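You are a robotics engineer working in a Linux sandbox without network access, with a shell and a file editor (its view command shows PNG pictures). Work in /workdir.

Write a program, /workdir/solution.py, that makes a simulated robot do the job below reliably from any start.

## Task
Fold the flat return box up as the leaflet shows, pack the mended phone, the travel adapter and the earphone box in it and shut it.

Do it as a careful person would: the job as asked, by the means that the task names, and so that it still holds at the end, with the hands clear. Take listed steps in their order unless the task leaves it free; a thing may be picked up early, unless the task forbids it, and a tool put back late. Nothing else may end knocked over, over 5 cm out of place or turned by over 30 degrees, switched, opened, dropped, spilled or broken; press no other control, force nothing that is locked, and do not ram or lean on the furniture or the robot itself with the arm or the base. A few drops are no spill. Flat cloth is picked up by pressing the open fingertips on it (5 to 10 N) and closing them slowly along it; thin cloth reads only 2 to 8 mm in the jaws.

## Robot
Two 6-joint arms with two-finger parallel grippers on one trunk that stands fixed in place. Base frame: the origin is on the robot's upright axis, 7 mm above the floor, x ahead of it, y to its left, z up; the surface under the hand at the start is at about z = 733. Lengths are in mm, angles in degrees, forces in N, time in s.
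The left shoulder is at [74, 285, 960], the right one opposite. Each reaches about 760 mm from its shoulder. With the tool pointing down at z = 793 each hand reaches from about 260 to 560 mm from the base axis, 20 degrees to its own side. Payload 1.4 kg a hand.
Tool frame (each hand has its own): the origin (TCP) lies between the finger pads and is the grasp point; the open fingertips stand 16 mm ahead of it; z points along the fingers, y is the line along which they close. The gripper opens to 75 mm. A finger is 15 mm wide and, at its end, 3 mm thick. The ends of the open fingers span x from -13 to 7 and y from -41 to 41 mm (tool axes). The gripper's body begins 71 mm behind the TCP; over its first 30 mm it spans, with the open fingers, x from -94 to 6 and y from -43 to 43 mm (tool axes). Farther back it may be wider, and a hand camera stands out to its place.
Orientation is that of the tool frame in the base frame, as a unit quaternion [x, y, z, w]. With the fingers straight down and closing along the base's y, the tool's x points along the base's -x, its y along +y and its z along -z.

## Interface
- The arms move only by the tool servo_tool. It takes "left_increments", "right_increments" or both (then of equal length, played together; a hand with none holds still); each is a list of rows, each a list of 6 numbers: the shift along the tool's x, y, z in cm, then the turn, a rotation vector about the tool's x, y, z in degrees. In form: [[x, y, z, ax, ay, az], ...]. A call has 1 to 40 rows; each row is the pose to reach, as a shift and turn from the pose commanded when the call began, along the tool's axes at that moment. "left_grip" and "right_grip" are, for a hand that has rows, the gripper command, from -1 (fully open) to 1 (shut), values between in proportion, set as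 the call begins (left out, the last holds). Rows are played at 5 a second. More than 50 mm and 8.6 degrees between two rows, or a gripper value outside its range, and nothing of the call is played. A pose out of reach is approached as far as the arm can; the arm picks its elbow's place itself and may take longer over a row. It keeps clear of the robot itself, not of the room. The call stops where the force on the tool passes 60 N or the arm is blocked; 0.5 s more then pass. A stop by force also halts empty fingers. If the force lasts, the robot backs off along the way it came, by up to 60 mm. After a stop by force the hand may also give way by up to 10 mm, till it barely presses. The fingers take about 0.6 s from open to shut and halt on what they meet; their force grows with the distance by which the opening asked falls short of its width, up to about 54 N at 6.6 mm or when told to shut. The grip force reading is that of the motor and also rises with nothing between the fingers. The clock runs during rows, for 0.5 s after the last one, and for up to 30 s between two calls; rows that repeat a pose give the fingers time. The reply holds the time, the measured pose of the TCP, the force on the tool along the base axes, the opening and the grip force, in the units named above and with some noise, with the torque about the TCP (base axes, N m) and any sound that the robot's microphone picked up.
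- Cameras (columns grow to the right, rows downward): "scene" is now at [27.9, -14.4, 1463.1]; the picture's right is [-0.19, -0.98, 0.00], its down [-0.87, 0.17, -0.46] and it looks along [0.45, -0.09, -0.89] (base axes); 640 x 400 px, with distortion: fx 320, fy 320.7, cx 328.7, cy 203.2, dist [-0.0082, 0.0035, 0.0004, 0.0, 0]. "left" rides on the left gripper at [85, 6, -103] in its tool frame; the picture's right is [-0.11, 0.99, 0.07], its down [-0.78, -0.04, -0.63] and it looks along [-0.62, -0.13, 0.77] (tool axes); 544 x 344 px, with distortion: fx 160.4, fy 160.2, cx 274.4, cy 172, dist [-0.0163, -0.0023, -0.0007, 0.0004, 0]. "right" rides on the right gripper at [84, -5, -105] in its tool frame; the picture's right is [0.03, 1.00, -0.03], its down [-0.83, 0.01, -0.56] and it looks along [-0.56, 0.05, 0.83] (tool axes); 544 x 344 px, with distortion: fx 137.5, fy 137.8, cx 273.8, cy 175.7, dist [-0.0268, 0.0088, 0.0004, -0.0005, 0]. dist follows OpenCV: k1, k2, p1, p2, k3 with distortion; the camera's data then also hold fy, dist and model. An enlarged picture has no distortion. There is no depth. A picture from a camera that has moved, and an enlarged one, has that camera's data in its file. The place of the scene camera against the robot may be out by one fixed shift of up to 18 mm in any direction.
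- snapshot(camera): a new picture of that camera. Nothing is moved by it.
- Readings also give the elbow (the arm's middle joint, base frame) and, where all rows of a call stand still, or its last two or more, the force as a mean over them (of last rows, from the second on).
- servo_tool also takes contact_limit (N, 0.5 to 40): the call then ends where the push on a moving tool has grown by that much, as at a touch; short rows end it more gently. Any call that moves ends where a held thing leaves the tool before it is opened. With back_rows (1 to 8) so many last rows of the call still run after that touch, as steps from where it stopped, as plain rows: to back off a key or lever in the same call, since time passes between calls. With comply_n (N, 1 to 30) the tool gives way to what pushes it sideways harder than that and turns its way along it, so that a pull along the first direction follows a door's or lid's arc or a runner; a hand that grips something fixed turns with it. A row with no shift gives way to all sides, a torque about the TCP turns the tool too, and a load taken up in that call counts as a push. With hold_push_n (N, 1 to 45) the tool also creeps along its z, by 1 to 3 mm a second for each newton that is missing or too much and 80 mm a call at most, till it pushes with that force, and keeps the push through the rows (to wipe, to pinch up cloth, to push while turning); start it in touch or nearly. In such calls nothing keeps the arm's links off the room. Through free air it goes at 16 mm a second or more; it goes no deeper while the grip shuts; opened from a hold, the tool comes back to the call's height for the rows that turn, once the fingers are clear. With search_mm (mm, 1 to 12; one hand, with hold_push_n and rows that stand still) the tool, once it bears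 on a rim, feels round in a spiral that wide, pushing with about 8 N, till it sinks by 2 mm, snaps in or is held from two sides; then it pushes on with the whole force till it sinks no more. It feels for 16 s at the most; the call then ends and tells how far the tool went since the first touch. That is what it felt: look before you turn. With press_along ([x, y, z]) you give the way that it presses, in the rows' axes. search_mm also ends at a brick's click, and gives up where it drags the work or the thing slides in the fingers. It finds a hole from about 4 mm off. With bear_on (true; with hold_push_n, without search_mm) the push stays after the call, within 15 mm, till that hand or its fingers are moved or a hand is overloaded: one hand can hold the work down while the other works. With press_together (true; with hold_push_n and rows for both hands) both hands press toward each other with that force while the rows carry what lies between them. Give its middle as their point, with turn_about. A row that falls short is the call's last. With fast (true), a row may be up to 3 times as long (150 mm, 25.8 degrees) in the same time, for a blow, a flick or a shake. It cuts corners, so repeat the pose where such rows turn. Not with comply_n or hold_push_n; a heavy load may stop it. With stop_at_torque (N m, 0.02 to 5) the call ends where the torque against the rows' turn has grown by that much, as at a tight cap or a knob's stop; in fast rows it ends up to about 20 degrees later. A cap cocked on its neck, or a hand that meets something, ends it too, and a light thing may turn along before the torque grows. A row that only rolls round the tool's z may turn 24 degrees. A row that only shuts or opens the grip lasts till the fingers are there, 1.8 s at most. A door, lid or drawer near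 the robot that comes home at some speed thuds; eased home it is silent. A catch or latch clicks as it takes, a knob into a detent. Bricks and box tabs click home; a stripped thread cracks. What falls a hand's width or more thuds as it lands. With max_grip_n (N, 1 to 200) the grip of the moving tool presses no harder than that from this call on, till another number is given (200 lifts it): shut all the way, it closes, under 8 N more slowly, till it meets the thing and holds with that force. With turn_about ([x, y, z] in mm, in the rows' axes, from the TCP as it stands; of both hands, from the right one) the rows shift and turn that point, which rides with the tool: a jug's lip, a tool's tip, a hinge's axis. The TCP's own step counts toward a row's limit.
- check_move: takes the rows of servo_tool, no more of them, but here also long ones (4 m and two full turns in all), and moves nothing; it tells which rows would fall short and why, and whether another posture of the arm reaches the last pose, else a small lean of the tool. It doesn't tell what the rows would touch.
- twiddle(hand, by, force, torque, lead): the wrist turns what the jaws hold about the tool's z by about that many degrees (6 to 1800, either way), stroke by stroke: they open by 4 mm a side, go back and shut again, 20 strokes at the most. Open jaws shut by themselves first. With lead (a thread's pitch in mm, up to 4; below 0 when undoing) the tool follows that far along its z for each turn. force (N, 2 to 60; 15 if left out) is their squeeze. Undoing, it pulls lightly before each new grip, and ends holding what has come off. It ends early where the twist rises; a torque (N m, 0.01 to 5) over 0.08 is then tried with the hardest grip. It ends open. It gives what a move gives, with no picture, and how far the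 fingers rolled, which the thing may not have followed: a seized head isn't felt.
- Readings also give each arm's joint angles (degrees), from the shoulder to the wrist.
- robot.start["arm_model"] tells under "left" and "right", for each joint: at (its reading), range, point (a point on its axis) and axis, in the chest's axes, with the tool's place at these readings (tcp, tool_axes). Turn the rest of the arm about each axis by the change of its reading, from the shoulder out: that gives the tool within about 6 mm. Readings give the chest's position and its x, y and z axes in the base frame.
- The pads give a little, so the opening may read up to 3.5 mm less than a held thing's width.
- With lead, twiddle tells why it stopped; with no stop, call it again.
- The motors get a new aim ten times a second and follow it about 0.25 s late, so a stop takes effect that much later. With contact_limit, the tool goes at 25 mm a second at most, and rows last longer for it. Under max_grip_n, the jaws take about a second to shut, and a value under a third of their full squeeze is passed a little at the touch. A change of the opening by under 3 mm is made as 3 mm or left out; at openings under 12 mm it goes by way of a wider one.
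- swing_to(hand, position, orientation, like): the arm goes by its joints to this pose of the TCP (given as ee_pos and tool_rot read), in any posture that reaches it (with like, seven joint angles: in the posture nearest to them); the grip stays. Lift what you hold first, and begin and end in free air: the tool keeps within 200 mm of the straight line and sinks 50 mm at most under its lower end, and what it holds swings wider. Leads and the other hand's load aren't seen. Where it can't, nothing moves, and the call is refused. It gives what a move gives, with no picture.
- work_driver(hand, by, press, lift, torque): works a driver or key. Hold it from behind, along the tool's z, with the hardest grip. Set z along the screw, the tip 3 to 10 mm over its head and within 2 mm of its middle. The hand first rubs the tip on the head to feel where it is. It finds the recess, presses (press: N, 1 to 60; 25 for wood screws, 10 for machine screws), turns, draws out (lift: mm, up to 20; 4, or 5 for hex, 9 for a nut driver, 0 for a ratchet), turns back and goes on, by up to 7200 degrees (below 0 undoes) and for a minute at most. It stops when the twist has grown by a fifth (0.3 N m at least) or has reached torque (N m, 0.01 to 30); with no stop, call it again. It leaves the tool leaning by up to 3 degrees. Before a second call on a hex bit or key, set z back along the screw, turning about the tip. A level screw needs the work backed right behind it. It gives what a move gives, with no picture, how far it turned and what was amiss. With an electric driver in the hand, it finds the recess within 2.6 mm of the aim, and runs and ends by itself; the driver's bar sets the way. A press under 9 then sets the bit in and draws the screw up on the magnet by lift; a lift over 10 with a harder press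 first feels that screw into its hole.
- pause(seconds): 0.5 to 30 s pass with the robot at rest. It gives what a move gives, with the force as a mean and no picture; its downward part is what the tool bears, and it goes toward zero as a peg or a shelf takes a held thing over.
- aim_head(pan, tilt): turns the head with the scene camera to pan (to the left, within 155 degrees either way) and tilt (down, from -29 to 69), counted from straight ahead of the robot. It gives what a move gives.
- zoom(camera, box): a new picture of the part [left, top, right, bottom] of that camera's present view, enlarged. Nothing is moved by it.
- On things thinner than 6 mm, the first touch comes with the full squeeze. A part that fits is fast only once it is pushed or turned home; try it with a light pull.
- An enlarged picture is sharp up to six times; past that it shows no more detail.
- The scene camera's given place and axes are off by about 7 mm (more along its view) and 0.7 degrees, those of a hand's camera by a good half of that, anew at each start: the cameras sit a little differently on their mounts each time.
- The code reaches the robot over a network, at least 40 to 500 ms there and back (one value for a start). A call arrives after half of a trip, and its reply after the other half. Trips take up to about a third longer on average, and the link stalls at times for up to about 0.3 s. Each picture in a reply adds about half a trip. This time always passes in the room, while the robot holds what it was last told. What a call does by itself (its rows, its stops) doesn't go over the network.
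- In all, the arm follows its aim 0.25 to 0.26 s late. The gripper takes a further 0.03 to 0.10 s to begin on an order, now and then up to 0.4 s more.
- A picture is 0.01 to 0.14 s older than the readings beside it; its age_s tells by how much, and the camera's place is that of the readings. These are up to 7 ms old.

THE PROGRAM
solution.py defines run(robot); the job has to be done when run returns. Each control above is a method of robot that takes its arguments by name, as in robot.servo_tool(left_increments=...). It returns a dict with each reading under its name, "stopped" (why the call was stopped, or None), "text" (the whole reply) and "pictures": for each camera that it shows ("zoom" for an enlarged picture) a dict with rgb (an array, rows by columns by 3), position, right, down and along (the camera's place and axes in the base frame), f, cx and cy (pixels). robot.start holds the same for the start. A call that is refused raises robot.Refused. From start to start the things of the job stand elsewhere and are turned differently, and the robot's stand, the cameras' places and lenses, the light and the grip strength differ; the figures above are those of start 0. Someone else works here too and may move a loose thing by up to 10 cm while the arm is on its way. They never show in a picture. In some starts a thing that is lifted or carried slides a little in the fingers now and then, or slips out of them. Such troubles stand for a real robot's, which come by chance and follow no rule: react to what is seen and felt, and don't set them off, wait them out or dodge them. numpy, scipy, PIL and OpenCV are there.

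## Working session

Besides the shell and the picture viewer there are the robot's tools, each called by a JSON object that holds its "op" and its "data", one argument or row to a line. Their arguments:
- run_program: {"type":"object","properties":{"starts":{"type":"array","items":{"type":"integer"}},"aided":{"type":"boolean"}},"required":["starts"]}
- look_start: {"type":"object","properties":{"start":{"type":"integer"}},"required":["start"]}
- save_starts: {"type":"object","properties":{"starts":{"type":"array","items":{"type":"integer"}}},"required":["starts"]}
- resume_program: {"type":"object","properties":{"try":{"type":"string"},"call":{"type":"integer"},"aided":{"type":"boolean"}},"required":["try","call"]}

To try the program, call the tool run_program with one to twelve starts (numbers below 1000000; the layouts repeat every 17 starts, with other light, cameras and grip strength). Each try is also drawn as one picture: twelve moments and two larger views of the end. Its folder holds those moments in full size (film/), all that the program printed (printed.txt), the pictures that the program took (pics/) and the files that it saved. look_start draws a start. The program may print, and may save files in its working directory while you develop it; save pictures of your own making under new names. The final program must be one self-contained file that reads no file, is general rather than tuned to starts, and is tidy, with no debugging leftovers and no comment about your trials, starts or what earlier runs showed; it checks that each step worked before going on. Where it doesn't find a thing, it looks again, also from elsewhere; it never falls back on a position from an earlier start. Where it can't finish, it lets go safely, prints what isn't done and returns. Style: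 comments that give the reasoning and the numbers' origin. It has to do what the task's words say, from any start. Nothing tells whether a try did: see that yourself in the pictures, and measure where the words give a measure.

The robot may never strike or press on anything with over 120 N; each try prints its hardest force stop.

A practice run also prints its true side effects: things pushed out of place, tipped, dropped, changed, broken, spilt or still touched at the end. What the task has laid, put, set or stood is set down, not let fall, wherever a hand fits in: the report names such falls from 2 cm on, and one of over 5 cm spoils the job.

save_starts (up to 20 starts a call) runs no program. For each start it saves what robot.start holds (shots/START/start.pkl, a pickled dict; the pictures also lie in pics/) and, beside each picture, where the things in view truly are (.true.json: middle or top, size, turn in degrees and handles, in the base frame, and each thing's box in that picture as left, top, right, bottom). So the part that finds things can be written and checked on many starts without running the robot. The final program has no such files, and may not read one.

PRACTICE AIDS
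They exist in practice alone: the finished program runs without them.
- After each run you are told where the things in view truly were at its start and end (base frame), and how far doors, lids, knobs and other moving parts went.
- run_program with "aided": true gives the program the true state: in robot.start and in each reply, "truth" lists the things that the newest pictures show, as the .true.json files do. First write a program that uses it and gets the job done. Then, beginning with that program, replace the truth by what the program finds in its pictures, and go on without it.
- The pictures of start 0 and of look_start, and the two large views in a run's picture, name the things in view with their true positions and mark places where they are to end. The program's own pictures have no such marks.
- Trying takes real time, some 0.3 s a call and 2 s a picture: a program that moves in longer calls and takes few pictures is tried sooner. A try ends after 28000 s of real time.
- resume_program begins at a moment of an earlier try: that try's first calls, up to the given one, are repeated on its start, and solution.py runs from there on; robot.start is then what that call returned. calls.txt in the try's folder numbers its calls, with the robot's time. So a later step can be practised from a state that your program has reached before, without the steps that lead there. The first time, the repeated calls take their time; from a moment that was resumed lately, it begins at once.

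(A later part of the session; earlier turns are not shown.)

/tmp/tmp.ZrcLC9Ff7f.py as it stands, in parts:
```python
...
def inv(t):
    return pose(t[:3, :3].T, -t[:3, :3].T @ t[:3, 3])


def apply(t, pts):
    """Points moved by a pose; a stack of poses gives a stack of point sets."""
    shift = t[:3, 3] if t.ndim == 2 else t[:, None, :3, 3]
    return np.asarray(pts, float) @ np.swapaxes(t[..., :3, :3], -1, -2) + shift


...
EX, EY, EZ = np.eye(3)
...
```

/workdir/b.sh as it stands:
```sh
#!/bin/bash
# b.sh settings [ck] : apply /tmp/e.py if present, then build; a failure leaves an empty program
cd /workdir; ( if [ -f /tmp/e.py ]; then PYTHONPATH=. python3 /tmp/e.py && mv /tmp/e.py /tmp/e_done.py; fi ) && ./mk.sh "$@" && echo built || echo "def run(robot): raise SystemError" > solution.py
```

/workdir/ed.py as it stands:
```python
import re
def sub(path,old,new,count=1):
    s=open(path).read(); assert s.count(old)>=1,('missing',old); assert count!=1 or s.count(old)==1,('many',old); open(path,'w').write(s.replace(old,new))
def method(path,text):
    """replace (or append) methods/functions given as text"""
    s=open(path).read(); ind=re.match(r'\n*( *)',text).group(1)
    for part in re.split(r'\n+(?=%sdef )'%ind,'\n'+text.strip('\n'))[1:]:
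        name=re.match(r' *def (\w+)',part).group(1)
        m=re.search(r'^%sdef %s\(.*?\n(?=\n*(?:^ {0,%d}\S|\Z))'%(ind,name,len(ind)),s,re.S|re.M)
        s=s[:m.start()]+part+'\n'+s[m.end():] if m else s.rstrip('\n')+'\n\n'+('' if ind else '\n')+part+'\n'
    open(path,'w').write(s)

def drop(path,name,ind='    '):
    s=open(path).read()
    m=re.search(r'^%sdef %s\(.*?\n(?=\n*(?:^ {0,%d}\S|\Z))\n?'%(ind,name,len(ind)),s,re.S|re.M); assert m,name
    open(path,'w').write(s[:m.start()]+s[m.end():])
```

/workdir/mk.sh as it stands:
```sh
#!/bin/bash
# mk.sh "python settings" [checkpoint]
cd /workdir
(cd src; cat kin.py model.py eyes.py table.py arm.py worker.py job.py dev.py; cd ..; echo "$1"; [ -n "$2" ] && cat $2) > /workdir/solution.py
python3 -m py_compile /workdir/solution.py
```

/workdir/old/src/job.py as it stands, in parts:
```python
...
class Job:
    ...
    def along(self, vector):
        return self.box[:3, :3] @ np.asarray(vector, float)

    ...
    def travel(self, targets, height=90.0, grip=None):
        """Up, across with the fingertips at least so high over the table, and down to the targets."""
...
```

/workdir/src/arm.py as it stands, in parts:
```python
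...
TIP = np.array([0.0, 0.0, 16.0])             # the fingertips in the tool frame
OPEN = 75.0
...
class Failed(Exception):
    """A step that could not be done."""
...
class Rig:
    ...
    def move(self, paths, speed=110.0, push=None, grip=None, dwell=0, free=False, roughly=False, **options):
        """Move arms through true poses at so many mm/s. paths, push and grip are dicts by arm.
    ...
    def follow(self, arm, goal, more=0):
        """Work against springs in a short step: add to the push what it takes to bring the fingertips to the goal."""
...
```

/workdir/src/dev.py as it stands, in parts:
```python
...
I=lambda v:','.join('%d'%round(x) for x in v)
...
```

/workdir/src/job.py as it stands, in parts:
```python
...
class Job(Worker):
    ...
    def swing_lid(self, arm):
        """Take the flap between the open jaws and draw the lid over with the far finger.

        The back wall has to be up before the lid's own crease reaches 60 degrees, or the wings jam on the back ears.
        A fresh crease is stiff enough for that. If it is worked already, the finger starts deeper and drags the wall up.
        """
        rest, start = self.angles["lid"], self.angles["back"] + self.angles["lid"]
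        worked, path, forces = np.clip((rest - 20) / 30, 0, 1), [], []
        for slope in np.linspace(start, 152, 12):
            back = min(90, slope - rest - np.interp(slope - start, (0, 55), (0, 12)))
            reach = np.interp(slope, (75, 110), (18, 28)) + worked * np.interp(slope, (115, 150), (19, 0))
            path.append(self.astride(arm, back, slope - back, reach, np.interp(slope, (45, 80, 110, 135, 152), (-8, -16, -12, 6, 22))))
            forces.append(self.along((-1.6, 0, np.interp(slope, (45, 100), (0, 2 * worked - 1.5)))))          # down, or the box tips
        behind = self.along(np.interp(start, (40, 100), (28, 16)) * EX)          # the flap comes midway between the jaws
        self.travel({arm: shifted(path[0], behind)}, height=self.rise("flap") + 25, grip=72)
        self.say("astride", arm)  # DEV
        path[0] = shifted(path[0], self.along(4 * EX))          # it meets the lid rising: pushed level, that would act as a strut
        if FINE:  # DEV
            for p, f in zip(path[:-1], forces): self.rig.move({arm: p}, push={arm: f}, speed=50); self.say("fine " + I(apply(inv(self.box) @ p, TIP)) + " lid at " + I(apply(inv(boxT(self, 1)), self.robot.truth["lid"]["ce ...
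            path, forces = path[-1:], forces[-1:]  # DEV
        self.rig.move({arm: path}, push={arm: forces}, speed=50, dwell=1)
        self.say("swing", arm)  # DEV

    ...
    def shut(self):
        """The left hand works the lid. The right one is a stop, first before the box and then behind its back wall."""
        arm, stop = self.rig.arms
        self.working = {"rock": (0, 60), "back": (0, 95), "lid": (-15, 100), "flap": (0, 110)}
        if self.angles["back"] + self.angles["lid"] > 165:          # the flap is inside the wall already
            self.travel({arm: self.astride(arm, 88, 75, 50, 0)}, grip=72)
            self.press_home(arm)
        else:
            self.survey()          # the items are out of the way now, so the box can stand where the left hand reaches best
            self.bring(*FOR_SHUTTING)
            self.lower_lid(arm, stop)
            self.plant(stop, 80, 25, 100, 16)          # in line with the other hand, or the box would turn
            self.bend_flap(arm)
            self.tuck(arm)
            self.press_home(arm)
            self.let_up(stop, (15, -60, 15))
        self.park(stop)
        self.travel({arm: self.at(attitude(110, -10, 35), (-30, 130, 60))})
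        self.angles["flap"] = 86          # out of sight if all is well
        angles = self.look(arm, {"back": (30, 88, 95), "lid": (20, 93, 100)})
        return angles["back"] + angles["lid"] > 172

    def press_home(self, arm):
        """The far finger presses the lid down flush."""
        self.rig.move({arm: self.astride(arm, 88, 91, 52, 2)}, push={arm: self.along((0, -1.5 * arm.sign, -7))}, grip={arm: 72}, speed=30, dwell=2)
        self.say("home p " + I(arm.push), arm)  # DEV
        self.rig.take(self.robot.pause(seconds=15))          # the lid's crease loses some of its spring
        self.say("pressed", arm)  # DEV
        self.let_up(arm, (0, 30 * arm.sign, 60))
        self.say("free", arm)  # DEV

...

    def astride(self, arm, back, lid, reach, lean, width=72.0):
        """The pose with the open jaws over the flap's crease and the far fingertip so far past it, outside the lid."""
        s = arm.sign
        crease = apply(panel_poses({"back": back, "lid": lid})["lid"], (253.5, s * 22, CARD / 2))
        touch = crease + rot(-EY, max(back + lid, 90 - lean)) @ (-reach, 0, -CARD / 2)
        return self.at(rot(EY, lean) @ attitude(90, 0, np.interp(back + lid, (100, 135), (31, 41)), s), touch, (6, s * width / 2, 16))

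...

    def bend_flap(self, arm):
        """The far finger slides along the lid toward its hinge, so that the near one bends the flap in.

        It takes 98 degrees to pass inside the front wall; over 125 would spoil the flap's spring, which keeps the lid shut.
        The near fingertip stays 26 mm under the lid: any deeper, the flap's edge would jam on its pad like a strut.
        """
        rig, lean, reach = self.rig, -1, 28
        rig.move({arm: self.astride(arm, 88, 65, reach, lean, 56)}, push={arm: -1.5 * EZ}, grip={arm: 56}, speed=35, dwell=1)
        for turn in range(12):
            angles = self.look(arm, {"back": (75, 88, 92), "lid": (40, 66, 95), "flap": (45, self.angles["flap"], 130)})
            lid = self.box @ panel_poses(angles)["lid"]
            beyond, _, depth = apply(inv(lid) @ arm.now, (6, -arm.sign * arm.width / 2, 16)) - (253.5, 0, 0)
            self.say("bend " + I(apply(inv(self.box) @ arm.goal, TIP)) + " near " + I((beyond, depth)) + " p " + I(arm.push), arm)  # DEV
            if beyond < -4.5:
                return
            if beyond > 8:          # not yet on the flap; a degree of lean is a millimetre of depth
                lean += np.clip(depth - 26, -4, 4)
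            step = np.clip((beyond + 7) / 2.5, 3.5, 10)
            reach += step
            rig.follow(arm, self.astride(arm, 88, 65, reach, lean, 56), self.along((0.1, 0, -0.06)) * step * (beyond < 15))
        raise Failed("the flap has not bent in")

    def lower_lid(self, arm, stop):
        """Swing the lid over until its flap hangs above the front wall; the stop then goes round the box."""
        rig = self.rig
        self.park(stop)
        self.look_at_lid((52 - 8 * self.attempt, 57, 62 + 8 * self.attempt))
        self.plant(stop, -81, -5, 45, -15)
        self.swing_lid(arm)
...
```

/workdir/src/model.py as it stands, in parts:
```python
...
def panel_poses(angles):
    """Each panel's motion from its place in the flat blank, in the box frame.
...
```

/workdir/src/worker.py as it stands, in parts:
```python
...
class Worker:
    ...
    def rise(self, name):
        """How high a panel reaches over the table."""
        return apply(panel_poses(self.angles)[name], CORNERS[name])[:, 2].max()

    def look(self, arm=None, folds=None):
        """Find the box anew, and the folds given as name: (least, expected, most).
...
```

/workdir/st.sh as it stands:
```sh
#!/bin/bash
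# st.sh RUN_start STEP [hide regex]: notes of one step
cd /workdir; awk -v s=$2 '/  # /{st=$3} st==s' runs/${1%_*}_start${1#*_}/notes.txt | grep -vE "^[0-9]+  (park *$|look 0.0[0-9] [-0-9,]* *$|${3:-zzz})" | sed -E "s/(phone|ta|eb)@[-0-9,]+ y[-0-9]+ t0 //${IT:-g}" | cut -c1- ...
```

```bash
cd /workdir && ./st.sh 136_95 16 | cut -c1-170 | head -70; echo; ./st.sh 135_95 16 | cut -c1-170 | head -40
```

```text
440  # 16 shut 431,-34,0
440  park lid=0.2 lfe=89.6 rbe=85.6 
445  pinch r -3,-90,24 F -1,1,0 w2 
446  z 2,144,26,94,94 r -4,-89,25 F -2,-1,1 w2 
447  z 4,144,28,94,96 r -6,-85,27 F -2,-1,-1 w2 back=40.8 rock=1.0 BOX -3,5,0 phone@38,5,12 y90 t1 ta@-19,33,14 y90 t1 eb@-19,-43,15 y-90 t1 
448  z 4,144,28,94,96 r -8,-81,27 F -3,-1,0 w2 BOX -5,9,0 phone@39,6,12 y90 t1 ta@-19,34,14 y90 t1 eb@-19,-43,15 y-90 t1 
449  z 4,144,28,94,96 r -11,-75,28 F -3,0,-1 w2 BOX -7,15,0 phone@38,6,13 y90 t1 ta@-19,34,14 y90 t1 eb@-19,-43,15 y-90 t1 
450  z 4,144,28,94,96 r -13,-69,27 F -2,-2,-1 w2 BOX -9,20,0 phone@38,6,13 y90 t1 ta@-19,34,14 y90 t1 eb@-19,-42,15 y-90 t1 
451  z 4,144,28,94,96 r -15,-65,28 F -2,-2,0 w2 BOX -11,25,0 phone@38,5,13 y90 t1 ta@-19,33,14 y90 t1 eb@-19,-43,15 y-91 t1 
452  z 4,144,28,94,96 r -16,-60,27 F -3,-1,0 w2 BOX -12,30,0 phone@38,6,12 y90 t1 ta@-19,34,14 y90 t1 eb@-20,-43,15 y-90 t1 
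453  brought r -3,-90,24 F 0,-2,2 w2 back=41.8 rock=0.0 
457  park 
458  look 0.01 0,0,0 ls 90/89 rs 89/89
461 LOOK! 0.01 0,0,-1 rock 0/0 back 36/42 lid 9/0 flap 55/57
465  stop r -84,-5,1 F -2,-1,16 
466  astride l 201,14,103 F -1,0,0 w72 
467  fine 177,17,105 lid at 158,-1,78 l 175,17,96 F -1,1,1 w72 flap=58.2 
468  fine 152,17,123 lid at 143,1,92 l 150,14,123 F 1,-1,0 w72 back=51.3 flap=57.5 
469  fine 129,17,138 lid at 126,-1,104 l 122,18,135 F 3,-1,1 w72 back=60.7 lid=2.0 
470  fine 103,17,148 lid at 110,0,110 l 96,19,145 F 3,0,1 w72 lid=3.3 
471  fine 76,17,153 lid at 95,0,114 l 72,19,150 F 3,0,2 w72 lid=4.6 
472  fine 48,17,153 lid at 78,0,116 l 44,19,153 F 3,0,2 w72 lid=6.0 
473  fine 19,17,149 lid at 62,0,116 l 18,19,151 F 2,0,4 w72 lid=7.9 
474  fine -4,17,145 lid at 46,0,112 l -6,21,138 F 4,0,1 w72 lid=21.5 
475  fine -20,17,141 lid at 35,0,110 l -21,21,136 F 0,1,0 w72 back=59.7 lid=30.6 rock=1.0 phone@37,6,14 y90 t1 
476  fine -34,17,135 lid at 25,0,102 l -35,21,131 F 0,2,0 w72 lid=41.0 
477  fine -44,17,128 lid at 18,1,90 l -46,19,123 F -1,0,1 w72 back=60.7 lid=52.5 rock=0.0 BOX -2,1,3 
478  swing l -51,18,119 F 0,1,2 w72 lid=58.6 flap=54.3 BOX -1,3,5 
482 LOOK! 0.01 0,0,-1 back 92/61 lid 60/60 flap 58/54
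490  stop r 81,25,4 F -2,-1,14 back=90.5 flap=53.7 lbe=90.0 rbe=90.0 BOX -8,1,0 
493  look 0.02 -2,1,1 back 91/89 lid 66/66 flap 57/58
493  bend -36,15,103 near 14,17 p 0,0,-2 l -43,20,96 F 2,-1,1 w56 back=88.9 lid=66.4 flap=58.1 
498  look 0.01 0,0,1 back 92/90 lid 66/67 flap 62/61
498  bend -46,17,97 near 13,20 p 0,0,0 l -45,20,95 F 2,0,0 w56 back=89.8 lid=67.1 flap=61.2 
501  look 0.01 0,0,0 back 92/90 lid 72/71 flap 64/64
501  bend -34,17,92 near 5,6 p 1,0,0 l -36,18,93 F -3,0,2 w56 lid=71.3 flap=63.6 
506 LOOK! 0.01 0,0,0 back 92/90 lid 74/73 flap 112/64
506  bend -30,16,90 near 3,6 p 3,-1,-2 l -35,17,87 F -4,1,1 w56 back=90.5 lid=73.4 
511  look 0.01 0,0,0 back 92/90 lid 77/74 flap 77/76
511  bend -26,17,88 near 1,2 p 5,0,-1 l -33,17,85 F -7,2,2 w56 flap=76.4 
516 LOOK! 0.01 0,0,0 back 91/90 lid 78/74 flap 113/78
516  bend -23,15,86 near 0,2 p 8,-2,-3 l -32,18,83 F -11,2,3 w57 lid=74.4 flap=77.7 
521  look 0.01 0,0,-1 back 89/90 lid 82/76 flap 73/74
521  bend -21,14,85 near 1,2 p 11,-3,-4 l -32,18,78 F -11,3,5 w57 lid=76.5 flap=73.6 
526  look 0.01 0,0,-1 back 90/90 lid 82/79 flap 70/70
526  bend -24,12,83 near 2,4 p 14,-5,-4 l -33,19,74 F -15,5,4 w57 front=90.2 lid=78.6 flap=70.0 rfe=90.1 
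531  look 0.01 1,0,-1 back 89/90 lid 83/78 flap 70/72
531  bend -27,15,81 near 2,5 p 15,-6,-3 l -33,19,76 F -16,3,4 w57 flap=71.5 
536  look 0.12 1,0,-1 back 85/90 lid 86/78 flap 69/72
536  bend -18,17,80 near 4,5 p 18,-9,-5 l -31,19,76 F -20,3,6 w58 lid=77.9 
541 LOOK! 0.13 0,0,0 back 83/90 lid 89/78 flap 64/71
542 LOOK! 0.02 4,1,-1 back 90/90 lid 81/78 flap 69/71
542  bend -28,18,78 near 5,8 p 21,-10,-6 l -36,17,75 F -25,4,7 w58 BOX -4,-1,1 
547 LOOK! 0.78 -29,-10,-3 back 75/89 lid 47/77 flap 129/75
548 LOOK! 0.02 2,0,-2 back 88/89 lid 81/77 flap 110/75
548  bend -60,17,76 near 4,5 p 18,-7,-4 l -34,19,86 F -17,0,5 w57 top=89.9 inner=89.3 back=89.4 lid=77.0 flap=74.8 
549 STOP left hand out of reach, approached as far as the arm can: row 5 (row 5: the arm would meet the other arm; short by 7.0 mm and 1.0 degrees)
549 AT shut:1443 bend_flap:1827 follow:842 move:824 play:792
550 STOP stopped in row 3 (left hand): the arm was blocked (hand on something outside); the commanded pose is now the measured one
558  park front=89.4 back=51.2 lid=46.3 flap=57.4 lbe=87.4 rbe=86.6 BOX -38,56,-27 
559 LOOK! 0.63 42,-22,35 rock 0/0 back 43/51 lid 28/46 flap 105/57
560  look 0.01 0,0,0 rock 0/0 back 53/51 lid 45/46 flap 57/57
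561 AGAIN shut a move was cut short: left hand out of reach, approached as far as the arm can: row 5 (row 5: the arm would meet the other arm; short b
561 GAVE UP 16 shutting the lid
562  end 

440  # 16 shut 431,-34,0
445  pinch r -3,-90,26 F -1,0,0 w2 
446  brought r -3,-90,26 F 0,-1,3 w2 
451  look 0.01 0,0,0 ls 89/89 rs 89/89
454 LOOK! 0.01 0,0,0 rock 0/0 back 35/42 lid 10/0 flap 54/57
458  stop r -85,-6,1 F -3,-3,16 
459  astride l 200,17,108 F 0,1,0 w72 
460  swing l -43,12,130 F 0,-1,3 w72 back=90 lid=50 flap=9 BOX -3,-9,-1 
464 LOOK! 0.01 1,0,-1 back 92/90 lid 53/54 flap 40/16
471  stop r 81,23,5 F 0,0,7 lid=55 flap=15 lbe=90 rbe=90 BOX -4,2,1 
474 LOOK! 0.01 0,-1,0 back 92/90 lid 65/68 flap 45/36
474  bend -45,13,103 near 25,22 p 0,0,-2 l -55,18,96 F 1,0,1 w56 lid=68 flap=36 
479 LOOK! 0.01 0,0,0 back 92/90 lid 69/72 flap 45/36
479  bend -41,15,97 near 10,11 p 1,-1,0 l -41,15,95 F 1,1,0 w56 lid=72 
484 LOOK! 0.01 0,0,1 back 92/90 lid 70/74 flap 45/29
484  bend -32,17,92 near -10,5 p 0,1,0 l -21,16,95 F 0,0,0 w56 flap=29 
487  in -33,17,88 p 0,0,1 l -35,21,84 F -1,-1,-1 w56 lid=80 
490  in -35,17,84 p 0,0,1 l -32,16,86 F 0,0,0 w56 
491  in -36,17,80 p 0,0,1 l -35,16,81 F 0,0,0 w56 lid=82 
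493  in -37,17,76 p 0,0,0 l -36,16,77 F 1,0,0 w56 
494  in -38,18,72 p 0,0,0 l -39,16,72 F 1,0,0 w56 lid=86 
496  in -38,18,68 p 1,-1,-1 l -39,17,70 F 0,1,3 w56 flap=23 
498 LOOK! 0.09 -8,-2,0 back 82/90 lid 90/87 flap 45/22
498 AT shut:1444 tuck:1503
505  park back=52 lid=52 flap=18 lbe=87 rbe=87 BOX -30,20,-10 
506 LOOK! 0.27 9,-1,2 rock 0/0 back 41/52 lid 67/52 flap 60/18
507  look 0.01 -1,0,0 rock 0/0 back 48/52 lid 57/52 flap 18/18
508 AGAIN shut the flap has not gone in
513  pinch l -41,92,29 F 0,0,1 w2 
514  brought l -41,92,30 F -1,1,0 w2 
519  look 0.01 1,0,0 ls 89/89 rs 90/89
522 LOOK! 0.03 1,0,0 rock 0/0 back 52/52 lid 48/52 flap 62/18
526  stop r -83,-6,1 F -3,-1,14 
527  astride l 84,-1,170 F -1,3,13 w72 back=56 lid=65 flap=68 BOX 24,-22,0 
528  swing l -11,5,148 F 3,1,8 w73 lid=61 flap=29 lbe=100 rbe=98 BOX -1,-20,1 
532 LOOK! 0.48 10,4,-2 back 85/66 lid 39/60 flap 53/22
533 LOOK! 0.01 0,0,0 back 69/66 lid 57/60 flap 46/22
533 AT shut:1441 lower_lid:1842
539  park back=51 lid=52 flap=22 lbe=87 rbe=87 
540 LOOK! 0.01 -1,0,-1 rock 0/0 back 47/51 lid 57/52 flap 67/22
```

```bash
cd /workdir && for d in runs/12[0-9]_start* runs/13[0-6]_start*; do f=$d/notes.txt; [ -f $f ] && grep -q " swing " $f && { echo -n "${d#runs/}: "; grep -m1 " swing " $f | cut -c5-90 | tr '\n' '|'; grep " bend " $f | head -8 | awk '{printf " %s", $5}'; echo; }; done
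```

```text
120_start82:  swing l -28,15,130 F 1,3,3 w72 back=73 BOX -4,0,1 phone@32,7,16 y-90 t3 | 24,23 13,23 5,23 -1,25 -5,26
121_start85:  swing l -47,17,120 F -1,1,3 w72 back=90 lid=58 lbe=90 | 22,25 11,23 3,26 -3,26 -6,25
121_start86:  swing l -48,17,118 F -1,0,1 w72 back=90 lid=57 BOX -5,0,0 phone@37,11,12 y92 t0 ta@-2| 13,22 14,30 12,28 6,23 -2,24 -6,25
121_start88:  swing l -49,17,121 F 0,0,3 w72 back=90 lid=58 lbe=90 | 20,23 11,27 2,24 -3,28 -7,27
121_start89:  swing l -48,19,120 F 0,1,1 w72 back=90 lid=58 | 21,25 10,22 2,24 -1,26 -6,25
121_start90:  swing l -46,20,117 F -1,1,2 w72 back=90 lid=58 lbe=90 phone@38,14,12 y90 t0 ta@-21,39| 10,11 12,20 5,23 -1,21 -6,27
129_start91:  swing l -47,18,120 F 0,0,2 w72 back=90 lid=57 lbe=90 BOX -4,0,2 phone@33,6,10 y-90 t0| 12,17 16,23 7,26 -2,29 -5,28
129_start93:  swing l -50,19,118 F 0,0,3 w72 lid=61 lbe=90 | 25,21 13,22 2,27 -2,27 -6,27
130_start87:  swing l -52,19,117 F -1,0,1 w72 back=90 lid=58 BOX -5,5,5 phone@38,4,12 y-89 t0 ta@-2| 16,22 13,25 3,26 -1,26 -4,26 -9,26
130_start92:  swing l -49,17,120 F 0,1,2 w72 back=90 lid=57 BOX -6,0,0 phone@37,9,12 y91 t0 ta@-20,| 16,25 12,25 6,24 0,28 -3,28 -8,27
130_start94:  swing l -47,17,119 F 0,0,2 w72 back=90 lid=57 | 12,23 12,26 10,26 -1,29 -2,29 -5,29
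130_start96:  swing l -48,16,118 F 1,1,2 w72 back=90 lid=58 flap=50 lbe=90 BOX -3,0,0 ta@-21,36,14 | 18,23 12,23 4,23 -3,23 -4,23 -9,25
130_start97:  swing l -48,18,119 F -1,0,1 w72 back=90 lid=57 rbe=90 BOX -4,0,1 phone@38,6,10 y-91 t| 12,23 11,26 8,28 4,26 -2,28 -6,28
135_start100:  swing l -49,18,118 F 0,0,1 w72 back=90 lid=58 flap=52 BOX -3,1,1 | 12,24 13,27 11,29 1,28 -3,27 -5,26
135_start101:  swing l -49,18,120 F -2,0,2 w72 back=90 lid=57 BOX -4,-1,1 phone@38,9,12 y90 t0 ta@-2| 12,23 14,26 6,26 2,25 -2,26 -7,25
135_start102:  swing l -47,18,120 F 0,1,2 w72 back=90 lid=57 lbe=90 BOX -4,0,0 phone@37,-4,12 y90 t0| 14,22 14,27 4,28 -1,29 -4,28 -7,28
135_start95:  swing l -43,12,130 F 0,-1,3 w72 back=90 lid=50 flap=9 BOX -3,-9,-1 phone@38,5,12 y89 | 25,22 10,11 -10,5 20,19 12,14 -1,7 -4,6 -5,6
135_start98:  swing l -47,18,122 F 0,1,3 w72 back=90 lid=58 | 26,19 13,21 2,23 -3,24 -7,23
135_start99:  swing l -49,18,120 F -1,1,2 w72 back=90 lid=57 flap=56 BOX -3,0,0 phone@36,8,12 y-89 | 13,23 14,25 6,28 -1,30 -7,30
136_start95:  swing l -51,18,119 F 0,1,2 w72 lid=58.6 flap=54.3 BOX -1,3,5 phone@37,5,12 y89 t0 eb@| 14,17 13,20 5,6 3,6 1,2 0,2 1,2 2,4
```

```bash
cd /workdir && cat > /tmp/e.py <<'EOF'
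from ed import *
p='src/job.py'
sub(p,"reach = np.interp(slope, (75, 110), (18, 28)) + worked * np.interp(slope, (115, 150), (19, 0))",
"""# From a reach of 45 mm on, the flap's edge would not pass the near fingertip; the finger slides up to 10 deeper.
            reach = np.interp(slope, (75, 110), (18, 23)) + worked * np.interp(slope, (115, 145), (23, 0))""")
sub(p,'height=self.rise("flap") + 25, grip=72)','height=self.rise("flap") + 25, grip=OPEN)')
sub(p,"def astride(self, arm, back, lid, reach, lean, width=72.0):","def astride(self, arm, back, lid, reach, lean, width=OPEN):")
sub(p,"self.travel({arm: self.astride(arm, 88, 75, 50, 0)}, grip=72)","self.travel({arm: self.astride(arm, 88, 75, 50, 0)}, grip=OPEN)")
sub(p,"grip={arm: 72}, speed=30, dwell=2)","grip={arm: OPEN}, speed=30, dwell=2)")
method(p,'''    def bend_flap(self, arm):
        """The far finger slides along the lid toward its hinge, so that the near one bends the flap in.

        It takes 98 degrees to pass inside the front wall; over 125 would spoil the flap's spring, which keeps the lid shut.
        The near fingertip stays 26 mm under the lid: any deeper, the flap's edge would jam on a sticky pad like a strut.
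        Under a slippery one the lid may duck away instead, and then the finger starts again lower down.
        """
        rig, lean = self.rig, -1
        for wanted in (26, 29, 31):
            reach = 23
            rig.move({arm: self.astride(arm, 88, 65, reach, lean, 56)}, push={arm: -1.5 * EZ}, grip={arm: 56}, speed=35, dwell=1)
            for _ in range(14):
                angles = self.look(arm, {"back": (75, 88, 92), "lid": (40, 66, 95), "flap": (45, self.angles["flap"], 130)})
                lid = self.box @ panel_poses(angles)["lid"]
                beyond, _, depth = apply(inv(lid) @ arm.now, (6, -arm.sign * arm.width / 2, 16)) - (253.5, 0, 0)
                self.say("bend " + I(apply(inv(self.box) @ arm.goal, TIP)) + " near " + I((beyond, depth)) + " p " + I(arm.push), arm)  # DEV
                bending = beyond < 8
                if bending and depth < 15 or np.linalg.norm(arm.push) > 9:          # 3 N are enough
                    break
                if beyond < -4.5:
                    return
                # A degree of lean is a millimetre of depth.
                lean = max(-14, lean + (np.clip(depth + 4 - wanted, -3, 0) if bending else np.clip(depth - wanted, -4, 4)))
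                step = np.clip((beyond + 7) / 2.5, 3.5, 10) if bending or beyond > 22 or depth > wanted - 5 or lean == -14 else -2
                reach += step
                rig.follow(arm, self.astride(arm, 88, 65, reach, lean, 56), self.along((0.1, 0, -0.06)) * step * (beyond < 15))
        raise Failed("the flap has not bent in")
''')
EOF
./b.sh "TRIES=1" runs/135_start95/ck_16_440.txt; ls runs/130_start96/ck_16* runs/135_start100/ck_16* runs/135_start98/ck_16* runs/121_start90/ck_16* runs/130_start94/ck_16*
```

```text
built
runs/121_start90/ck_16_418.txt
runs/121_start90/ck_16_495.txt
runs/130_start94/ck_16_422.txt
runs/130_start94/ck_16_499.txt
runs/130_start96/ck_16_446.txt
runs/130_start96/ck_16_523.txt
runs/135_start100/ck_16_423.txt
runs/135_start100/ck_16_499.txt
runs/135_start98/ck_16_398.txt
runs/135_start98/ck_16_463.txt
```

{"op": "resume_program", "data": {
  "try": "runs/135_start95",
  "call": 440,
  "aided": true
}}

```text
start 95: the program ran to its end; ended at 1257 s after 76 calls; force stops 0; side effects: none; picture: runs/137_start95/film.png
truly, at the start (base frame, mm): flat return box middle [434.0, -66.0, 748.0], turned 84.0 degrees; mended phone middle [362.0, 169.0, 755.0], turned 157.0 degrees; flat return box inside top [432.0, -66.0, 750.0], turned 84.0 degrees; travel adapter middle [319.0, -244.0, 757.0], turned -5.0 degrees; earphone box middle [388.0, -363.0, 757.0], turned 171.0 degrees; flat return box right lid wing middle [257.0, 60.0, 748.0], turned to 0.0 degrees (shut 90.0, open 0.0); flat return box lid middle [248.0, -45.0, 748.0], turned to -0.0 degrees (shut 90.0, open 0.0); flat return box right back ear middle [352.0, 60.0, 748.0], turned to 0.0 degrees (shut 90.0, open 0.0); flat return box left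 back ear middle [326.0, -171.0, 748.0], turned to 0.0 degrees (shut 90.0, open 0.0); flat return box back wall middle [338.0, -55.0, 748.0], turned to -0.0 degrees (shut 90.0, open 0.0); flat return box left lid wing middle [233.0, -150.0, 748.0], turned to 0.0 degrees (shut 90.0, open 0.0); flat return box lid flap middle [162.0, -36.0, 748.0], turned to -0.0 degrees (shut 90.0, open 0.0); flat return box left side middle [421.0, -181.0, 748.0], turned to 0.0 degrees (shut 90.0, open 0.0); flat return box right side middle [447.0, 50.0, 748.0], turned to 0.0 degrees (shut 90.0, open 0.0); narrow blue plug middle [418.0, 206.0, 750.0], turned -115.0 degrees; flat return box left front ear middle [518.0, -192.0, 748.0], turned to -0.0 degrees (shut 90.0, open 0.0)
truly, at the end (base frame, mm): flat return box middle [396.0, 17.0, 748.0], turned -90.0 degrees; flat return box inside top [398.0, 17.0, 750.0], turned -90.0 degrees; green charging lead middle [324.0, 472.0, 749.0]; blue charging lead middle [318.0, 275.0, 749.0]; narrow green plug middle [391.0, 408.0, 750.0], turned -139.0 degrees; wide blue plug middle [417.0, 337.0, 751.0], turned -63.0 degrees; wide green plug middle [440.0, 447.0, 751.0], turned -110.0 degrees; narrow blue plug middle [418.0, 206.0, 750.0], turned -115.0 degrees; flat return box left side middle [397.0, 108.0, 773.0], turned to 89.7 degrees (shut 90.0, open 0.0); flat return box left lid wing middle [402.0, 101.0, 775.0], turned to 97.8 degrees (shut 90.0, open 0.0); charger switch middle [585.0, 470.0, 809.0], slid to 0.0 (shut 0.0, open 14.0); flat return box right side middle [396.0, -75.0, 773.0], turned to 89.7 degrees (shut 90.0, open 0.0); flat return box right lid wing middle [401.0, -67.0, 775.0], turned to 99.7 degrees (shut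 90.0, open 0.0); flat return box wall top middle [328.0, 17.0, 797.0], turned to 90.4 degrees (shut 90.0, open 0.0); flat return box front wall middle [324.0, 17.0, 773.0], turned to 89.4 degrees (shut 90.0, open 0.0); flat return box inner wall middle [332.0, 17.0, 773.0], turned to 88.7 degrees (shut 90.0, open 0.0)
truly, parts that move: flat return box right lid wing turns from 90 (shut) to 0 (open) degrees: 0 at the start, 0 to 100.3 on the way, 99.7 at the end; flat return box lid turns from 90 (shut) to 0 (open) degrees: -0 at the start, -0 to 95.2 on the way, 95.2 at the end; flat return box right back ear turns from 90 (shut) to 0 (open) degrees: 0 at the start, 0 to 90 on the way, 89.4 at the end; flat return box left back ear turns from 90 (shut) to 0 (open) degrees: 0 at the start, 0 to 90 on the way, 89.4 at the end; flat return box back wall turns from 90 (shut) to 0 (open) degrees: -0 at the start, -0 to 90.5 on the way, 87.6 at the end; flat return box left lid wing turns from 90 (shut) to 0 (open) degrees: 0 at the start, 0 to 98.3 on the way, 97.8 at the end; flat return box lid flap turns from 90 (shut) to 0 (open) degrees: -0 at the start, -0 to 100.8 on the way, 84.5 at the end; flat return box left side turns from 90 (shut) to 0 (open) degrees: 0 at the start, 0 to 89.7 on the way, 89.7 at the end
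```

```bash
cd /workdir && ./st.sh 137_95 16 | cut -c1-150 | head -50; ./b.sh "TRIES=1" runs/130_start96/ck_16_446.txt
```

```text
440  # 16 shut 431,-34,0
445  pinch r -3,-89,27 F 0,0,0 w2 
446  brought r -2,-89,27 F 0,-1,2 w2 
451  look 0.01 0,0,0 ls 89/89 rs 89/89
454 LOOK! 0.01 0,0,0 rock 0/0 back 35/42 lid 10/0 flap 54/57
459  stop r -81,-6,1 F -3,-1,14 
460  astride l 198,15,104 F 0,0,1 w75 
461  swing l -55,17,123 F 0,1,3 w75 back=90 lid=58 flap=55 rbe=90 
465  look 0.01 0,0,0 back 92/90 lid 59/60 flap 59/53
470  stop r 84,23,5 F 3,1,10 lbe=90 BOX -7,1,-1 
473  look 0.01 0,0,0 back 92/90 lid 63/64 flap 60/59
473  bend -39,14,105 near 16,23 p 0,0,-2 l -46,20,99 F 2,0,0 w56 lid=64 flap=59 
478  look 0.01 0,0,0 back 90/88 lid 64/65 flap 62/62
478  bend -46,18,100 near 17,27 p 1,-1,-1 l -47,17,99 F 1,-1,0 w56 back=88 flap=62 
483  look 0.01 0,0,0 back 91/88 lid 64/65 flap 69/67
483  bend -41,17,96 near 12,25 p 1,1,0 l -42,17,97 F -2,0,0 w56 flap=67 
488  look 0.01 1,-1,0 back 90/88 lid 66/66 flap 95/89
488  bend -30,15,92 near 1,25 p 3,0,-2 l -32,17,90 F -3,1,2 w56 flap=89 
493 LOOK! 0.01 0,0,-1 back 90/88 lid 65/66 flap 113/100
493  bend -26,16,90 near -5,26 p 3,0,-1 l -27,17,89 F -4,1,1 w56 flap=100 
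494  in -28,16,87 p 3,0,-1 l -28,17,86 F -1,-1,0 w56 lid=67 
495  in -29,16,83 p 3,0,-1 l -29,17,82 F -2,0,2 w56 
496  in -30,16,79 p 3,0,-1 l -30,17,78 F -1,0,1 w56 lid=71 
497  in -31,16,76 p 3,0,-1 l -31,17,75 F -1,0,1 w56 
498  in -32,16,72 p 3,0,-1 l -32,17,71 F -2,1,2 w56 lid=75 
501  in -33,16,68 p 2,-1,-1 l -33,17,67 F -2,0,0 w56 
503 LOOK! 0.01 1,0,0 back 91/89 lid 76/77 flap 114/100
504  home l -38,18,56 F -1,1,2 w56 lid=88 flap=91 BOX -4,3,-1 
505  home l -40,20,54 F -2,1,3 w67 BOX -12,5,-1 
506  home p 0,-1,-7 l -43,20,52 F 0,0,3 w74 lid=95 flap=84 BOX -18,6,0 
507  pressed l -43,20,52 F 0,1,3 w74 BOX -19,6,0 
508  free l -45,51,109 F 0,-1,-1 w75 BOX -19,6,0 
510  park BOX -19,6,0 
513  look 0.01 0,-1,-1 back 89/88 lid 96/95
513 DONE
516  end 
built
```

{"op": "resume_program", "data": {
  "try": "runs/130_start96",
  "call": 446,
  "aided": true
}}

```text
start 96: the program ran to its end; ended at 1241 s after 79 calls; force stops 0; side effects: none; picture: runs/138_start96/film.png
truly, at the start (base frame, mm): flat return box middle [421.0, -94.0, 750.0], turned -89.0 degrees; mended phone middle [589.0, 217.0, 757.0], turned -1.0 degrees; flat return box inside top [423.0, -94.0, 752.0], turned -89.0 degrees; travel adapter middle [514.0, -287.0, 759.0], turned -6.0 degrees; earphone box middle [317.0, -340.0, 759.0], turned 3.0 degrees; flat return box left front ear middle [322.0, 20.0, 750.0], turned to -0.0 degrees (shut 90.0, open 0.0); flat return box inner wall middle [270.0, -97.0, 750.0], turned to -0.0 degrees (shut 90.0, open 0.0); flat return box wall top middle [297.0, -96.0, 750.0], turned to -0.0 degrees (shut 90.0, open 0.0); flat return box left side middle [419.0, 22.0, 750.0], turned to 0.0 degrees (shut 90.0, open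 0.0); flat return box front wall middle [325.0, -96.0, 750.0], turned to -0.0 degrees (shut 90.0, open 0.0); flat return box right front ear middle [326.0, -212.0, 750.0], turned to -0.0 degrees (shut 90.0, open 0.0); flat return box right side middle [424.0, -210.0, 750.0], turned to 0.0 degrees (shut 90.0, open 0.0); flat return box left back ear middle [515.0, 24.0, 750.0], turned to 0.0 degrees (shut 90.0, open 0.0); flat return box back wall middle [518.0, -92.0, 750.0], turned to -0.0 degrees (shut 90.0, open 0.0); flat return box right back ear middle [519.0, -208.0, 750.0], turned to 0.0 degrees (shut 90.0, open 0.0); flat return box left lid wing middle [609.0, 15.0, 750.0], turned to 0.0 degrees (shut 90.0, open 0.0)
truly, at the end (base frame, mm): blue charging lead middle [397.0, 369.0, 751.0]; green charging lead middle [346.0, 507.0, 751.0]; narrow green plug middle [456.0, 434.0, 752.0], turned -118.0 degrees; narrow blue plug middle [490.0, 355.0, 752.0], turned -71.0 degrees; wide blue plug middle [511.0, 406.0, 753.0], turned -80.0 degrees; flat return box left side middle [392.0, 96.0, 775.0], turned to 90.0 degrees (shut 90.0, open 0.0); flat return box right side middle [396.0, -87.0, 775.0], turned to 89.9 degrees (shut 90.0, open 0.0); flat return box left lid wing middle [397.0, 91.0, 777.0], turned to 94.1 degrees (shut 90.0, open 0.0); flat return box right lid wing middle [401.0, -81.0, 777.0], turned to 91.9 degrees (shut 90.0, open 0.0); flat return box wall top middle [326.0, 3.0, 799.0], turned to 91.1 degrees (shut 90.0, open 0.0); flat return box left back ear middle [461.0, 71.0, 775.0], turned to 89.4 degrees (shut 90.0, open 0.0); flat return box right back ear middle [464.0, -57.0, 775.0], turned to 89.4 degrees (shut 90.0, open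 0.0); flat return box front wall middle [322.0, 3.0, 775.0], turned to 89.4 degrees (shut 90.0, open 0.0); flat return box inner wall middle [329.0, 3.0, 775.0], turned to 88.1 degrees (shut 90.0, open 0.0); flat return box lid flap middle [334.0, 3.0, 773.0], turned to 84.6 degrees (shut 90.0, open 0.0); charger switch middle [599.0, 571.0, 811.0], slid to 0.0 (shut 0.0, open 14.0)
truly, parts that move: flat return box left front ear turns from 90 (shut) to 0 (open) degrees: -0 at the start, -75.9 to 150.2 on the way, 89.6 at the end; flat return box inner wall turns from 90 (shut) to 0 (open) degrees: -0 at the start, -0 to 108 on the way, 88.1 at the end; flat return box wall top turns from 90 (shut) to 0 (open) degrees: -0 at the start, -0.2 to 98.3 on the way, 91.1 at the end; flat return box left side turns from 90 (shut) to 0 (open) degrees: 0 at the start, 0 to 160.2 on the way, 90 at the end; flat return box front wall turns from 90 (shut) to 0 (open) degrees: -0 at the start, -0 to 90.6 on the way, 89.4 at the end; flat return box right front ear turns from 90 (shut) to 0 (open) degrees: -0 at the start, -75.4 to 152.7 on the way, 89.6 at the end; flat return box right side turns from 90 (shut) to 0 (open) degrees: 0 at the start, 0 to 160 on the way, 89.9 at the end; flat return box left back ear turns from 90 (shut) to 0 (open) degrees: 0 at the start, -75.8 to 148.6 on the way, 89.4 at the end
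```

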